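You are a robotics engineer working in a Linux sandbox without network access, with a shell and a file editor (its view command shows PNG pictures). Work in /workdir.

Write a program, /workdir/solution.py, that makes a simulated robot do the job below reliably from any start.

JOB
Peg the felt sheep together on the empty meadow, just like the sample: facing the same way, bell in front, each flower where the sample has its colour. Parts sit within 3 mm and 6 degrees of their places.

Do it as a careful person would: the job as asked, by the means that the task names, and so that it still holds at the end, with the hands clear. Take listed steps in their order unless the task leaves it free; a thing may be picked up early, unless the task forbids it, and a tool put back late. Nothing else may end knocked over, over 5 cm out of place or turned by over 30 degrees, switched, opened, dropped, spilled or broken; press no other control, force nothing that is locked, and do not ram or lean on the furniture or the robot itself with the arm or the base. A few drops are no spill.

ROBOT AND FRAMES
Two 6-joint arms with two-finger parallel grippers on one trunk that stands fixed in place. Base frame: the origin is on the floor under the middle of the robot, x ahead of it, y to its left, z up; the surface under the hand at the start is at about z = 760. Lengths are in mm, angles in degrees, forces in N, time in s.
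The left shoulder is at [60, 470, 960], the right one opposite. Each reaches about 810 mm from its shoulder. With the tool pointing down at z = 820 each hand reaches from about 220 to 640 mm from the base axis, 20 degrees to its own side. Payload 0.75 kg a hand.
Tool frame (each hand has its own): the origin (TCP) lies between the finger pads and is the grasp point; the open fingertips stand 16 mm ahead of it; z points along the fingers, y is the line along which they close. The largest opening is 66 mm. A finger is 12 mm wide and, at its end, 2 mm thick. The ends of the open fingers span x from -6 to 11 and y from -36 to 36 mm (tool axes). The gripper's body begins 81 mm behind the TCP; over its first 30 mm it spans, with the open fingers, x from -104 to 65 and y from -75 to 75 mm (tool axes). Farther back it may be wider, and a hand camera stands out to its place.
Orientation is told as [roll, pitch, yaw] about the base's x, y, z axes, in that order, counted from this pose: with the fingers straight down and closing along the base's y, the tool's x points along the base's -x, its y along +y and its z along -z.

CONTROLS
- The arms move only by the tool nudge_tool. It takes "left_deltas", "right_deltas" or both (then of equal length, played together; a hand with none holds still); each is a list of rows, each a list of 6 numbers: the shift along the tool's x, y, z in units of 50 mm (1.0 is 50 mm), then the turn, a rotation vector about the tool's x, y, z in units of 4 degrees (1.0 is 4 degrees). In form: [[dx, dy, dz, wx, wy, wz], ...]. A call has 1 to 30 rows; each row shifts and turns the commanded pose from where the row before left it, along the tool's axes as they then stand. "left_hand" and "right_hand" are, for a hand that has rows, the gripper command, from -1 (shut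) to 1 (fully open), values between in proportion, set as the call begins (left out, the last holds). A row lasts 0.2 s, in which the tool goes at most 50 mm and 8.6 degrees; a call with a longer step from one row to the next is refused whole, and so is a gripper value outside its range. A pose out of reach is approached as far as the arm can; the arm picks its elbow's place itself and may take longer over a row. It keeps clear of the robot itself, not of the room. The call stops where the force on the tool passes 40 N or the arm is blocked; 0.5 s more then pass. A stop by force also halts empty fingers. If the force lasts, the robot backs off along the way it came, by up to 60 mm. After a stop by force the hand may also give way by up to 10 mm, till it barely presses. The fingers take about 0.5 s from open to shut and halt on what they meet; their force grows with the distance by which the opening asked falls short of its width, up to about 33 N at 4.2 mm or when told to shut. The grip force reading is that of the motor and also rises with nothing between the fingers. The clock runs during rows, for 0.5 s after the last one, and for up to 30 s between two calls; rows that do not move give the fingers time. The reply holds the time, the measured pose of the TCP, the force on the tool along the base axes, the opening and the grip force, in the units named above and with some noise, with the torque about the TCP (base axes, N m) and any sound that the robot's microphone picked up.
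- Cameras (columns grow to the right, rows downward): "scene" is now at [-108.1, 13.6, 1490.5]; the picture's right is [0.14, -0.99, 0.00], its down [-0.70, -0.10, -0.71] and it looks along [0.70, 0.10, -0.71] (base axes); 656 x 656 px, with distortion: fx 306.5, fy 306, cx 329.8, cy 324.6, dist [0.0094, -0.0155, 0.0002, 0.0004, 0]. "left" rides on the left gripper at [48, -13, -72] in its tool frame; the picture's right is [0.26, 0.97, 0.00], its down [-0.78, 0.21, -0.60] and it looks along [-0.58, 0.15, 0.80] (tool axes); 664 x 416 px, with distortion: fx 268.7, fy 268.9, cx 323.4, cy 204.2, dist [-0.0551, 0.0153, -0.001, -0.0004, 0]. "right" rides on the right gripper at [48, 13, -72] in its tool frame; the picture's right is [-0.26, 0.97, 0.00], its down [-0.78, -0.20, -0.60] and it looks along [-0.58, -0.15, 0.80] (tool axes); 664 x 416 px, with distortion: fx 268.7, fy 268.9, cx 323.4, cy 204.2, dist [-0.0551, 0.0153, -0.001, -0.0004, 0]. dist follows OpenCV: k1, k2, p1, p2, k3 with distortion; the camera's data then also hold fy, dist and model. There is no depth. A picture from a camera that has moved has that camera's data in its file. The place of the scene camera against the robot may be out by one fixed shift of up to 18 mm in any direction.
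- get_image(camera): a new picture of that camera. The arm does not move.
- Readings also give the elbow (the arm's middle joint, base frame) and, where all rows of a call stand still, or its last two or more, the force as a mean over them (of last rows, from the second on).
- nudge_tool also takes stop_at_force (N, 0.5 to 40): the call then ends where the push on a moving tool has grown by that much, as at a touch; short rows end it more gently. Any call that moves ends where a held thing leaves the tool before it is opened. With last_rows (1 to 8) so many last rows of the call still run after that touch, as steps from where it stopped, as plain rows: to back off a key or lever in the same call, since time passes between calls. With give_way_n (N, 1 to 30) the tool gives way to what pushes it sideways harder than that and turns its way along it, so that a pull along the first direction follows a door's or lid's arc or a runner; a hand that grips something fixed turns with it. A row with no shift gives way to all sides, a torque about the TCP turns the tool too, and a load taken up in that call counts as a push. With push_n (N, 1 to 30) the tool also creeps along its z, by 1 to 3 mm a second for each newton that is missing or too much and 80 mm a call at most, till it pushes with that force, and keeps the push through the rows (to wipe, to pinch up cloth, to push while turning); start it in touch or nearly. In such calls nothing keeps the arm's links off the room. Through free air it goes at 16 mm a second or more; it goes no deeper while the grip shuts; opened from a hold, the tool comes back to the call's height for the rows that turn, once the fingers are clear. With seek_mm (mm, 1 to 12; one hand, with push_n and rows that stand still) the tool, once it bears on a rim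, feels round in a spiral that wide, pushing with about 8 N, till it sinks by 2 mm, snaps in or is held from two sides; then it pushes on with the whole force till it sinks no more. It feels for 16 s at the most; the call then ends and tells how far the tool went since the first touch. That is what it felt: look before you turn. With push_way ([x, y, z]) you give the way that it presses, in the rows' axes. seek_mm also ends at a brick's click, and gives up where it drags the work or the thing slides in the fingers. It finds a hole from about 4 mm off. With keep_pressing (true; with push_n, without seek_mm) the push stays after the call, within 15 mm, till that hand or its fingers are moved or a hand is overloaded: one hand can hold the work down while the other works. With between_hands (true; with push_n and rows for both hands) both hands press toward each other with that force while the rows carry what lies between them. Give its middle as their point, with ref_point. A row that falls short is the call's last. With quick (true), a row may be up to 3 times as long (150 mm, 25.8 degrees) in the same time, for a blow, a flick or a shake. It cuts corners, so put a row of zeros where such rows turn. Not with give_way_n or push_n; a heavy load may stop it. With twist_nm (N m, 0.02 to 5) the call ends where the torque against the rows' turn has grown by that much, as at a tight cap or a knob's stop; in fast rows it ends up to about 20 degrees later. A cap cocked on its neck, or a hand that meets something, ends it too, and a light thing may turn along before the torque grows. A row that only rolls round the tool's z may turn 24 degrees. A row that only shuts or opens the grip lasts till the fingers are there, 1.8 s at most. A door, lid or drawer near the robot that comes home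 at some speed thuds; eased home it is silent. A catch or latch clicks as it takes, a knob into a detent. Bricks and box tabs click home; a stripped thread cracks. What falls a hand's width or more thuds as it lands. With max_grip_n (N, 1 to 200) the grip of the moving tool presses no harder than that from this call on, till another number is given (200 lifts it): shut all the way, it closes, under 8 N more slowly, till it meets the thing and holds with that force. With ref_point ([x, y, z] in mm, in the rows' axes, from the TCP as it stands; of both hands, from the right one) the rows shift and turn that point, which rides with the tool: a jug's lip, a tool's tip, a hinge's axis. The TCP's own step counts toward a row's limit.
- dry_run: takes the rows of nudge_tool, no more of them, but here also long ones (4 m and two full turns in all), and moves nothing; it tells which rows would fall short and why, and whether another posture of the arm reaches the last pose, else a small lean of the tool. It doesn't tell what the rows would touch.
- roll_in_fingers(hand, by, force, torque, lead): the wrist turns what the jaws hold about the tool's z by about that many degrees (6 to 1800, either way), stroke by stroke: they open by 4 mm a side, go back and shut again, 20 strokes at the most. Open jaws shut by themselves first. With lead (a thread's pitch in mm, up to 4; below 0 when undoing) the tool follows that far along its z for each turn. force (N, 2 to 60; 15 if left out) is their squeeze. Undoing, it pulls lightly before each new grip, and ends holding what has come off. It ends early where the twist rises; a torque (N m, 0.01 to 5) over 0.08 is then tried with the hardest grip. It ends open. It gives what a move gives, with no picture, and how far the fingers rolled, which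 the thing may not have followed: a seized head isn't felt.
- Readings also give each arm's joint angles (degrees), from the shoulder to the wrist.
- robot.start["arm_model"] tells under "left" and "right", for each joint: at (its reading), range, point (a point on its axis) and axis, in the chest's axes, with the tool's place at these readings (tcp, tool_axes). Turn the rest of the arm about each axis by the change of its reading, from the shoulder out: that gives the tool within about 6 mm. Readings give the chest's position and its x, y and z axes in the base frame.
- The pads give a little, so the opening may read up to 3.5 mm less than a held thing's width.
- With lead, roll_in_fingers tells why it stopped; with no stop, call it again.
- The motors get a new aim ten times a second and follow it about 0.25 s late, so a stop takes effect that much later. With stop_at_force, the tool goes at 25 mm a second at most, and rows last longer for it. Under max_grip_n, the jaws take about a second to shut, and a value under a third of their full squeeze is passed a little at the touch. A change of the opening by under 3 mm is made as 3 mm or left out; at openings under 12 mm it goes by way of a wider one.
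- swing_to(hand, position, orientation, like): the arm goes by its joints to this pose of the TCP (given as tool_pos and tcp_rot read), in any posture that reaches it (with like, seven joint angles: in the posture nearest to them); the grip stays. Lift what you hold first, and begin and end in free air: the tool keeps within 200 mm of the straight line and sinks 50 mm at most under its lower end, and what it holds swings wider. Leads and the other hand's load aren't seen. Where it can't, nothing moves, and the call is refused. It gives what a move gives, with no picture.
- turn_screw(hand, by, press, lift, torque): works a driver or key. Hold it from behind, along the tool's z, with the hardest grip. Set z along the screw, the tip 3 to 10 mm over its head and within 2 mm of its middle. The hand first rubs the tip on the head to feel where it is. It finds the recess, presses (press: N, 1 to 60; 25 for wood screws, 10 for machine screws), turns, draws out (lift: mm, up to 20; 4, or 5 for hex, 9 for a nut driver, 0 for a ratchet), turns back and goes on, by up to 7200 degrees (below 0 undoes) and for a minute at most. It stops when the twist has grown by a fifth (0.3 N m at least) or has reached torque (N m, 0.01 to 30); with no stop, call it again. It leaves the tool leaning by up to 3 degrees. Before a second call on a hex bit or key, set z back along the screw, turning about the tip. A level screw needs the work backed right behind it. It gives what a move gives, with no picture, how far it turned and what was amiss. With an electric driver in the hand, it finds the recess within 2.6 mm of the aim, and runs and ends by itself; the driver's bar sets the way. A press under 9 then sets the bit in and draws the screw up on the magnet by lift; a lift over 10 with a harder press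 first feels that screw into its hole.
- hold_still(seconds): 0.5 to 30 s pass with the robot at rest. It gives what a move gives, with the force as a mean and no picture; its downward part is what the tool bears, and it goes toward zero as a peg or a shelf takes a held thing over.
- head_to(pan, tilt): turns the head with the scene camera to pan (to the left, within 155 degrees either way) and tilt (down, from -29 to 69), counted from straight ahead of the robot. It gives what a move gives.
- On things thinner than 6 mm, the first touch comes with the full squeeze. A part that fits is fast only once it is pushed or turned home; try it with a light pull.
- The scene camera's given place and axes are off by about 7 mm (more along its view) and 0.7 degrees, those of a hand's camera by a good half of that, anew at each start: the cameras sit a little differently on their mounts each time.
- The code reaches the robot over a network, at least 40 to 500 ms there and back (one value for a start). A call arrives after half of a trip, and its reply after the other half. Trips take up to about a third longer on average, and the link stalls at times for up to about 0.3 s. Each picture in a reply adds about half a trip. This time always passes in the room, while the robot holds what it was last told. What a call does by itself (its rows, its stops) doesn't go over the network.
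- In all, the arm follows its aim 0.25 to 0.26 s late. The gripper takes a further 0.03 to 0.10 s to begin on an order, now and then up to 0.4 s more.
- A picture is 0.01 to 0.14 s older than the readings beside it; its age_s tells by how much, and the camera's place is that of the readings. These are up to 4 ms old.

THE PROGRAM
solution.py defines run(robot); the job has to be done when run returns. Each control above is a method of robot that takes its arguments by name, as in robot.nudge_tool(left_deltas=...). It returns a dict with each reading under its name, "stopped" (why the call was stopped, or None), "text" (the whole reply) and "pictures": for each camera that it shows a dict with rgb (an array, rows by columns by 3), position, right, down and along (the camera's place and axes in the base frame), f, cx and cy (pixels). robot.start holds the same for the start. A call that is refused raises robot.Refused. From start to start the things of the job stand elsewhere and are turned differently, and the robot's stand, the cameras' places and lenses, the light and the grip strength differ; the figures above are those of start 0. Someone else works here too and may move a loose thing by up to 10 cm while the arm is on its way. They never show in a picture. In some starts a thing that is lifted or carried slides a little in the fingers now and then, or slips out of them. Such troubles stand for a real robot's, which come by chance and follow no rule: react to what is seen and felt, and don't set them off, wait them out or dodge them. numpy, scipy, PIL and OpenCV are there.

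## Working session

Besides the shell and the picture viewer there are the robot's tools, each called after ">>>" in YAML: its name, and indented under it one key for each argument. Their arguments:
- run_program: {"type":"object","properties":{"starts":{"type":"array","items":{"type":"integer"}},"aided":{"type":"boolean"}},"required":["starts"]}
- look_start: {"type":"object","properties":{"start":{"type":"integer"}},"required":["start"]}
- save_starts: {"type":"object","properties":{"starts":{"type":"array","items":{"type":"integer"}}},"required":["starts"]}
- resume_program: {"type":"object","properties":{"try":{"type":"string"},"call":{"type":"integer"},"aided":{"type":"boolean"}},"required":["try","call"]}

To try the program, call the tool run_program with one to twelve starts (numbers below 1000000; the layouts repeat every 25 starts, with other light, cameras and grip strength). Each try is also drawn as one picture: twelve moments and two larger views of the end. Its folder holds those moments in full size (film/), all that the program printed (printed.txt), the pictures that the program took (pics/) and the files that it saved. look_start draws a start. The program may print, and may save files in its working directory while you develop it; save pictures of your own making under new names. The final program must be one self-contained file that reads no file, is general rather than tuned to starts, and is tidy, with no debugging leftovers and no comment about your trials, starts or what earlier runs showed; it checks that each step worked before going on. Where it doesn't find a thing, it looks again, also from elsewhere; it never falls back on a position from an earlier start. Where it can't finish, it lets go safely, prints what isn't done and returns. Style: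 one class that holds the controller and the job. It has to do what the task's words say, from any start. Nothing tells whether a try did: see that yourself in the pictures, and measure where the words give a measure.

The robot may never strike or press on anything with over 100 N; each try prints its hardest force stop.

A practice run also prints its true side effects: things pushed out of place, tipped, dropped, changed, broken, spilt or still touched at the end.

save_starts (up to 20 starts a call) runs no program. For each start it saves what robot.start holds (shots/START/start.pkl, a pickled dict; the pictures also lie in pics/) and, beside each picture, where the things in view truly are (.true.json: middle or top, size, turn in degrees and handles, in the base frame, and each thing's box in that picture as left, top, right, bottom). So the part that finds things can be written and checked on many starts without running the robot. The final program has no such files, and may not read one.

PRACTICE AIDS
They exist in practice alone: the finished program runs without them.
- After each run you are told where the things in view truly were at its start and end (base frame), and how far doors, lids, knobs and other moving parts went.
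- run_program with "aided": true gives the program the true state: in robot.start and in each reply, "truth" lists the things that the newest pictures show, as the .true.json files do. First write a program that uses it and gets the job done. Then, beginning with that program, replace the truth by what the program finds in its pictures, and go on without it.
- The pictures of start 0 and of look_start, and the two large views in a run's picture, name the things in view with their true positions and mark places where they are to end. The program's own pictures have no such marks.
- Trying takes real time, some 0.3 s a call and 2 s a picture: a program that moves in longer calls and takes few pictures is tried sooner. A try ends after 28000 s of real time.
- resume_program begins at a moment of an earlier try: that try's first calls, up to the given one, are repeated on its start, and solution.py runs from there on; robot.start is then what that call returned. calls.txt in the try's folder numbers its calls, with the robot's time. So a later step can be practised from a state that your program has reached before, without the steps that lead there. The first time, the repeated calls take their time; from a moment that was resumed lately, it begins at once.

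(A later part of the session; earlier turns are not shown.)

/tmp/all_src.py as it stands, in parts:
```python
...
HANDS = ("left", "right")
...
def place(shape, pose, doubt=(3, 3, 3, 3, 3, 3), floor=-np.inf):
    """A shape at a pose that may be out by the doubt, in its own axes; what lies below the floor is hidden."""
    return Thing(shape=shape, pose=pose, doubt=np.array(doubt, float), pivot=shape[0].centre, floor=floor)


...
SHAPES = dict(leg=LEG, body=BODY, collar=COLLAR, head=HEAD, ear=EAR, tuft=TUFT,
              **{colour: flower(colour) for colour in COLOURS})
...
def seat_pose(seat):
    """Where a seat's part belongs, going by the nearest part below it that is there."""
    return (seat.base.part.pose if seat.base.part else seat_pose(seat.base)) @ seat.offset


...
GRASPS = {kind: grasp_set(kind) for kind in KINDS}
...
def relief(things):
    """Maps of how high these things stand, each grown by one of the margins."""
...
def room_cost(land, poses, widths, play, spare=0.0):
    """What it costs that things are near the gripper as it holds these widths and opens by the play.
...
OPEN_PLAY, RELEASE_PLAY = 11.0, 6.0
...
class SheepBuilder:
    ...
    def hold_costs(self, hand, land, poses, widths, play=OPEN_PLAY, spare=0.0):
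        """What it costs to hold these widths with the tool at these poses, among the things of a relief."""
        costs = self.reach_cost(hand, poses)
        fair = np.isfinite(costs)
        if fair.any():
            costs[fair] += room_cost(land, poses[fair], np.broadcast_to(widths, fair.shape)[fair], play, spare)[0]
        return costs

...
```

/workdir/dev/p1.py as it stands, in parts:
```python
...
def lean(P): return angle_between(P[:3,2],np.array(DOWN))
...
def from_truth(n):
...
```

```bash
cd /workdir; cat > dev/p2.py <<'E'
import sys;A=sys.argv;__name__='x'
exec(open('/workdir/dev/p1.py').read())
for n in eval(sys.argv[1]):
    b=from_truth(n);b.loose=[]
    for s in b.seats[:-3]: s.part=place(SHAPES[s.kind],seat_pose(s))
    L=b.seats[-3:];line=f'{n}:'
    for s in L:
        line+=' | '+s.kind
        for others in ([],[o for o in L if o is not s]):
            land=relief(b.built+[place(SHAPES[o.kind],seat_pose(o)) for o in others]);G=GRASPS[s.kind];T=seat_pose(s)@G.pose;out=[]
            for h in HANDS:
                c=b.hold_costs(h,land,T,G.width,RELEASE_PLAY,s.depth-s.peck)+G.cost
                typ=np.where(G.width==15.6,0,np.where(G.width==29,2,np.where(G.width==16.5,1,3)))
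                for t in set(typ):
                    k=np.argmin(np.where(typ==t,c,1e9))
                    if c[k]<99: out.append((c[k],f"{h[0].upper()}{lean(T[k]):.0f}{'ABCS'[t] if s.kind=='ear' else ''}:{c[k]:.1f}/{room_cost(land,T[k],G.width[k],RELEASE_PLAY,5)[1]:.0f}"))
            line+=' ['+' '.join(x[1] for x in sorted(out)[:3 if not others else 1])+']'
    print(line,flush=True)
E
export OMP_NUM_THREADS=1 OPENBLAS_NUM_THREADS=1; (timeout 560 python3 dev/p2.py "range(0,25,2)" > /tmp/o1 2>&1 &  timeout 560 python3 dev/p2.py "range(1,25,2)" > /tmp/o2 2>&1; wait); cat /tmp/o1 /tmp/o2 | sort -n
```

```text
0: | ear [R15A:0.6/0 R15B:0.9/0 R17S:2.3/0] [R15A:0.6/0] | ear [R25A:0.9/0 R25B:1.1/0 R31S:2.4/0] [R31S:2.6/0] | tuft [R20:1.1/0 L55:2.5/0] [R20:2.0/0]
1: | ear [L55A:2.6/0 L55B:3.2/0 R50C:4.1/0] [R50C:4.1/0] | ear [L45A:1.3/0 L45B:1.9/0 R40C:3.5/0] [L45A:1.4/0] | tuft [R50:2.1/0 L50:3.0/0] [R50:3.4/2]
2: | ear [R35C:3.3/0 R39S:3.7/0 L60A:4.0/0] [R35C:3.3/0] | ear [L50A:1.8/0 L50B:2.2/0 R35C:3.1/0] [L50A:1.8/0] | tuft [R40:1.7/0 L55:3.8/0] [R40:2.6/1]
3: | ear [R35C:3.1/0 R39S:3.4/0 L60A:3.7/0] [R35C:3.1/0] | ear [L50A:1.7/0 L50B:2.0/0 R35C:3.3/0] [L50A:1.7/0] | tuft [R40:1.7/0 L60:3.6/0] [R40:2.7/1]
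4: | ear [L50A:2.1/0 L50B:2.7/0 R35C:3.2/0] [R35C:3.2/0] | ear [L40A:1.1/0 L40B:1.6/0 R35C:3.0/0] [L40A:1.2/0] | tuft [R40:1.7/0 L45:2.7/0] [R40:2.5/1]
5: | ear [R15A:0.7/0 R20B:1.0/0 L25B:1.1/0] [R10A:1.9/0] | ear [R10A:0.5/0 L25A:0.8/0 R5B:0.9/0] [R15A:0.6/0] | tuft [L15:0.6/0 R10:0.6/0] [R10:1.1/0]
6: | ear [L55A:3.1/0 L55B:3.7/0 R45C:3.8/0] [R45C:3.8/0] | ear [L45A:1.6/0 L45B:1.9/0 R45C:3.8/0] [L45A:1.6/0] | tuft [R50:2.1/0 L55:3.3/0] [R45:3.4/1]
7: | ear [L30A:0.9/0 L25B:1.1/0 R35A:1.2/0] [R20C:2.3/0] | ear [L15A:0.6/0 R30A:0.9/0 R20B:1.0/0] [L15A:0.6/0] | tuft [L15:0.7/0 R20:0.9/0] [R20:1.2/0]
8: | ear [R35C:3.2/0 L60A:3.6/0 L60B:4.1/0] [R35C:3.2/0] | ear [L50A:1.6/0 L50B:2.1/0 R35C:3.0/0] [L50A:1.7/0] | tuft [R40:1.7/0 L55:3.4/0] [R40:2.6/1]
9: | ear [L55A:2.9/0 L55B:3.7/0 R45C:3.9/0] [R45C:3.9/0] | ear [L45A:1.5/0 L45B:1.8/0 R45C:3.9/0] [L45A:1.5/0] | tuft [R50:2.2/0 L50:3.3/0] [L50:3.3/0]
10: | ear [R20A:0.7/0 R20B:1.0/0 R19S:2.4/0] [R20A:0.7/0] | ear [R30A:1.0/0 R30B:1.3/0 R31S:2.4/0] [R31S:2.8/0] | tuft [R25:1.3/0 L60:3.0/0] [R25:2.1/0]
11: | ear [L40C:3.5/0 R60A:4.2/0 R65B:5.1/0] [] | ear [R50A:1.8/0 R50B:2.3/0 L40C:3.5/0] [R50A:1.8/0] | tuft [L35:1.3/0 R55:3.8/0] [L35:1.5/0]
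12: | ear [R25C:2.5/0 R25S:2.8/0 R50B:3.1/0] [R25C:2.5/0] | ear [R20C:2.3/0 L55A:2.4/0 R25S:2.5/0] [R20C:2.3/0] | tuft [R25:1.2/0 L65:4.8/0] [R25:1.3/0]
13: | ear [L55A:2.5/0 R35C:3.0/0 L55B:3.0/0] [R35C:3.0/0] | ear [L45A:1.3/0 L45B:1.7/0 R30C:2.9/0] [L40A:1.3/0] | tuft [R35:1.6/0 L50:2.9/0] [R35:2.3/0]
14: | ear [L5A:0.5/0 L5B:0.8/0 L11S:2.2/0] [L10A:0.6/0] | ear [L10A:0.5/0 L10B:0.8/0 R40B:1.8/0] [L10A:0.5/0] | tuft [L5:0.5/0 R40:1.7/0] [L0:0.7/0]
15: | ear [R30A:0.9/0 R15B:1.5/0 R13S:2.3/0] [R15C:2.3/0] | ear [R15A:0.7/0 R15B:0.9/0 R10S:2.2/0] [R15A:0.7/0] | tuft [R10:0.7/0] [R15:1.1/0]
16: | ear [L55A:2.6/0 R35C:3.0/0 L55B:3.2/0] [R35C:3.0/0] | ear [L45A:1.3/0 L45B:1.8/0 R30C:2.9/0] [L45A:1.4/0] | tuft [R40:1.7/0 L50:3.0/0] [R35:2.4/0]
17: | ear [L30A:0.9/0 R30A:1.0/0 L25B:1.1/0] [L20B:2.3/0] | ear [L20A:0.7/0 R20A:0.7/0 R20B:1.0/0] [L20A:0.7/0] | tuft [L15:0.6/0 R15:0.9/0] [R20:1.2/0]
18: | ear [L25A:0.8/0 L20B:1.0/0 L31S:2.4/0] [L20B:2.1/0] | ear [L15A:0.6/0 L15B:1.0/0 L11S:2.3/0] [L15A:0.6/0] | tuft [L15:0.6/0 R45:1.9/0] [L25:1.3/0]
19: | ear [L50A:2.0/0 L50B:2.6/0 R30C:3.0/0] [R30C:3.0/0] | ear [L40A:1.1/0 L40B:1.5/0 R30C:3.0/0] [L40A:1.2/0] | tuft [R35:1.5/0 L45:2.6/0] [R35:2.2/0]
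20: | ear [R30B:1.5/0 L55A:2.6/0 R34S:2.8/0] [R30B:2.6/0] | ear [R30B:1.3/0 R31S:2.4/0 R15C:3.0/0] [R31S:2.6/0] | tuft [R10:0.6/0 L65:5.0/0] [R10:1.1/0]
21: | ear [R30C:2.9/0 R32S:3.2/0] [R30C:2.9/0] | ear [L60A:2.9/0 R30C:3.0/0 R39S:3.3/0] [L60A:2.9/0] | tuft [R35:1.5/0 L65:5.9/0] [R35:2.2/0]
22: | ear [R50A:2.0/0 R50B:2.3/0 R50S:3.4/0] [R45S:4.9/0] | ear [R40A:1.1/0 R40B:1.5/0 R34S:3.5/0] [R35A:1.1/0] | tuft [L30:1.2/0 R45:2.6/0] [L35:1.5/0]
23: | ear [L45A:1.6/0 L45B:1.8/0 R25C:2.5/0] [R25C:2.5/0] | ear [L35A:1.0/0 L35B:1.3/0 R25C:2.3/0] [L35A:1.0/0] | tuft [R25:1.2/0 L40:2.2/0] [R25:1.3/0]
24: | ear [R20A:0.9/0 L30A:0.9/0 L15B:0.9/0] [L15B:1.7/0] | ear [R10A:0.6/0 L15A:0.6/0 R5B:0.9/0] [R10A:0.6/0] | tuft [L10:0.5/0 R15:0.8/0] [L5:0.9/0]
```

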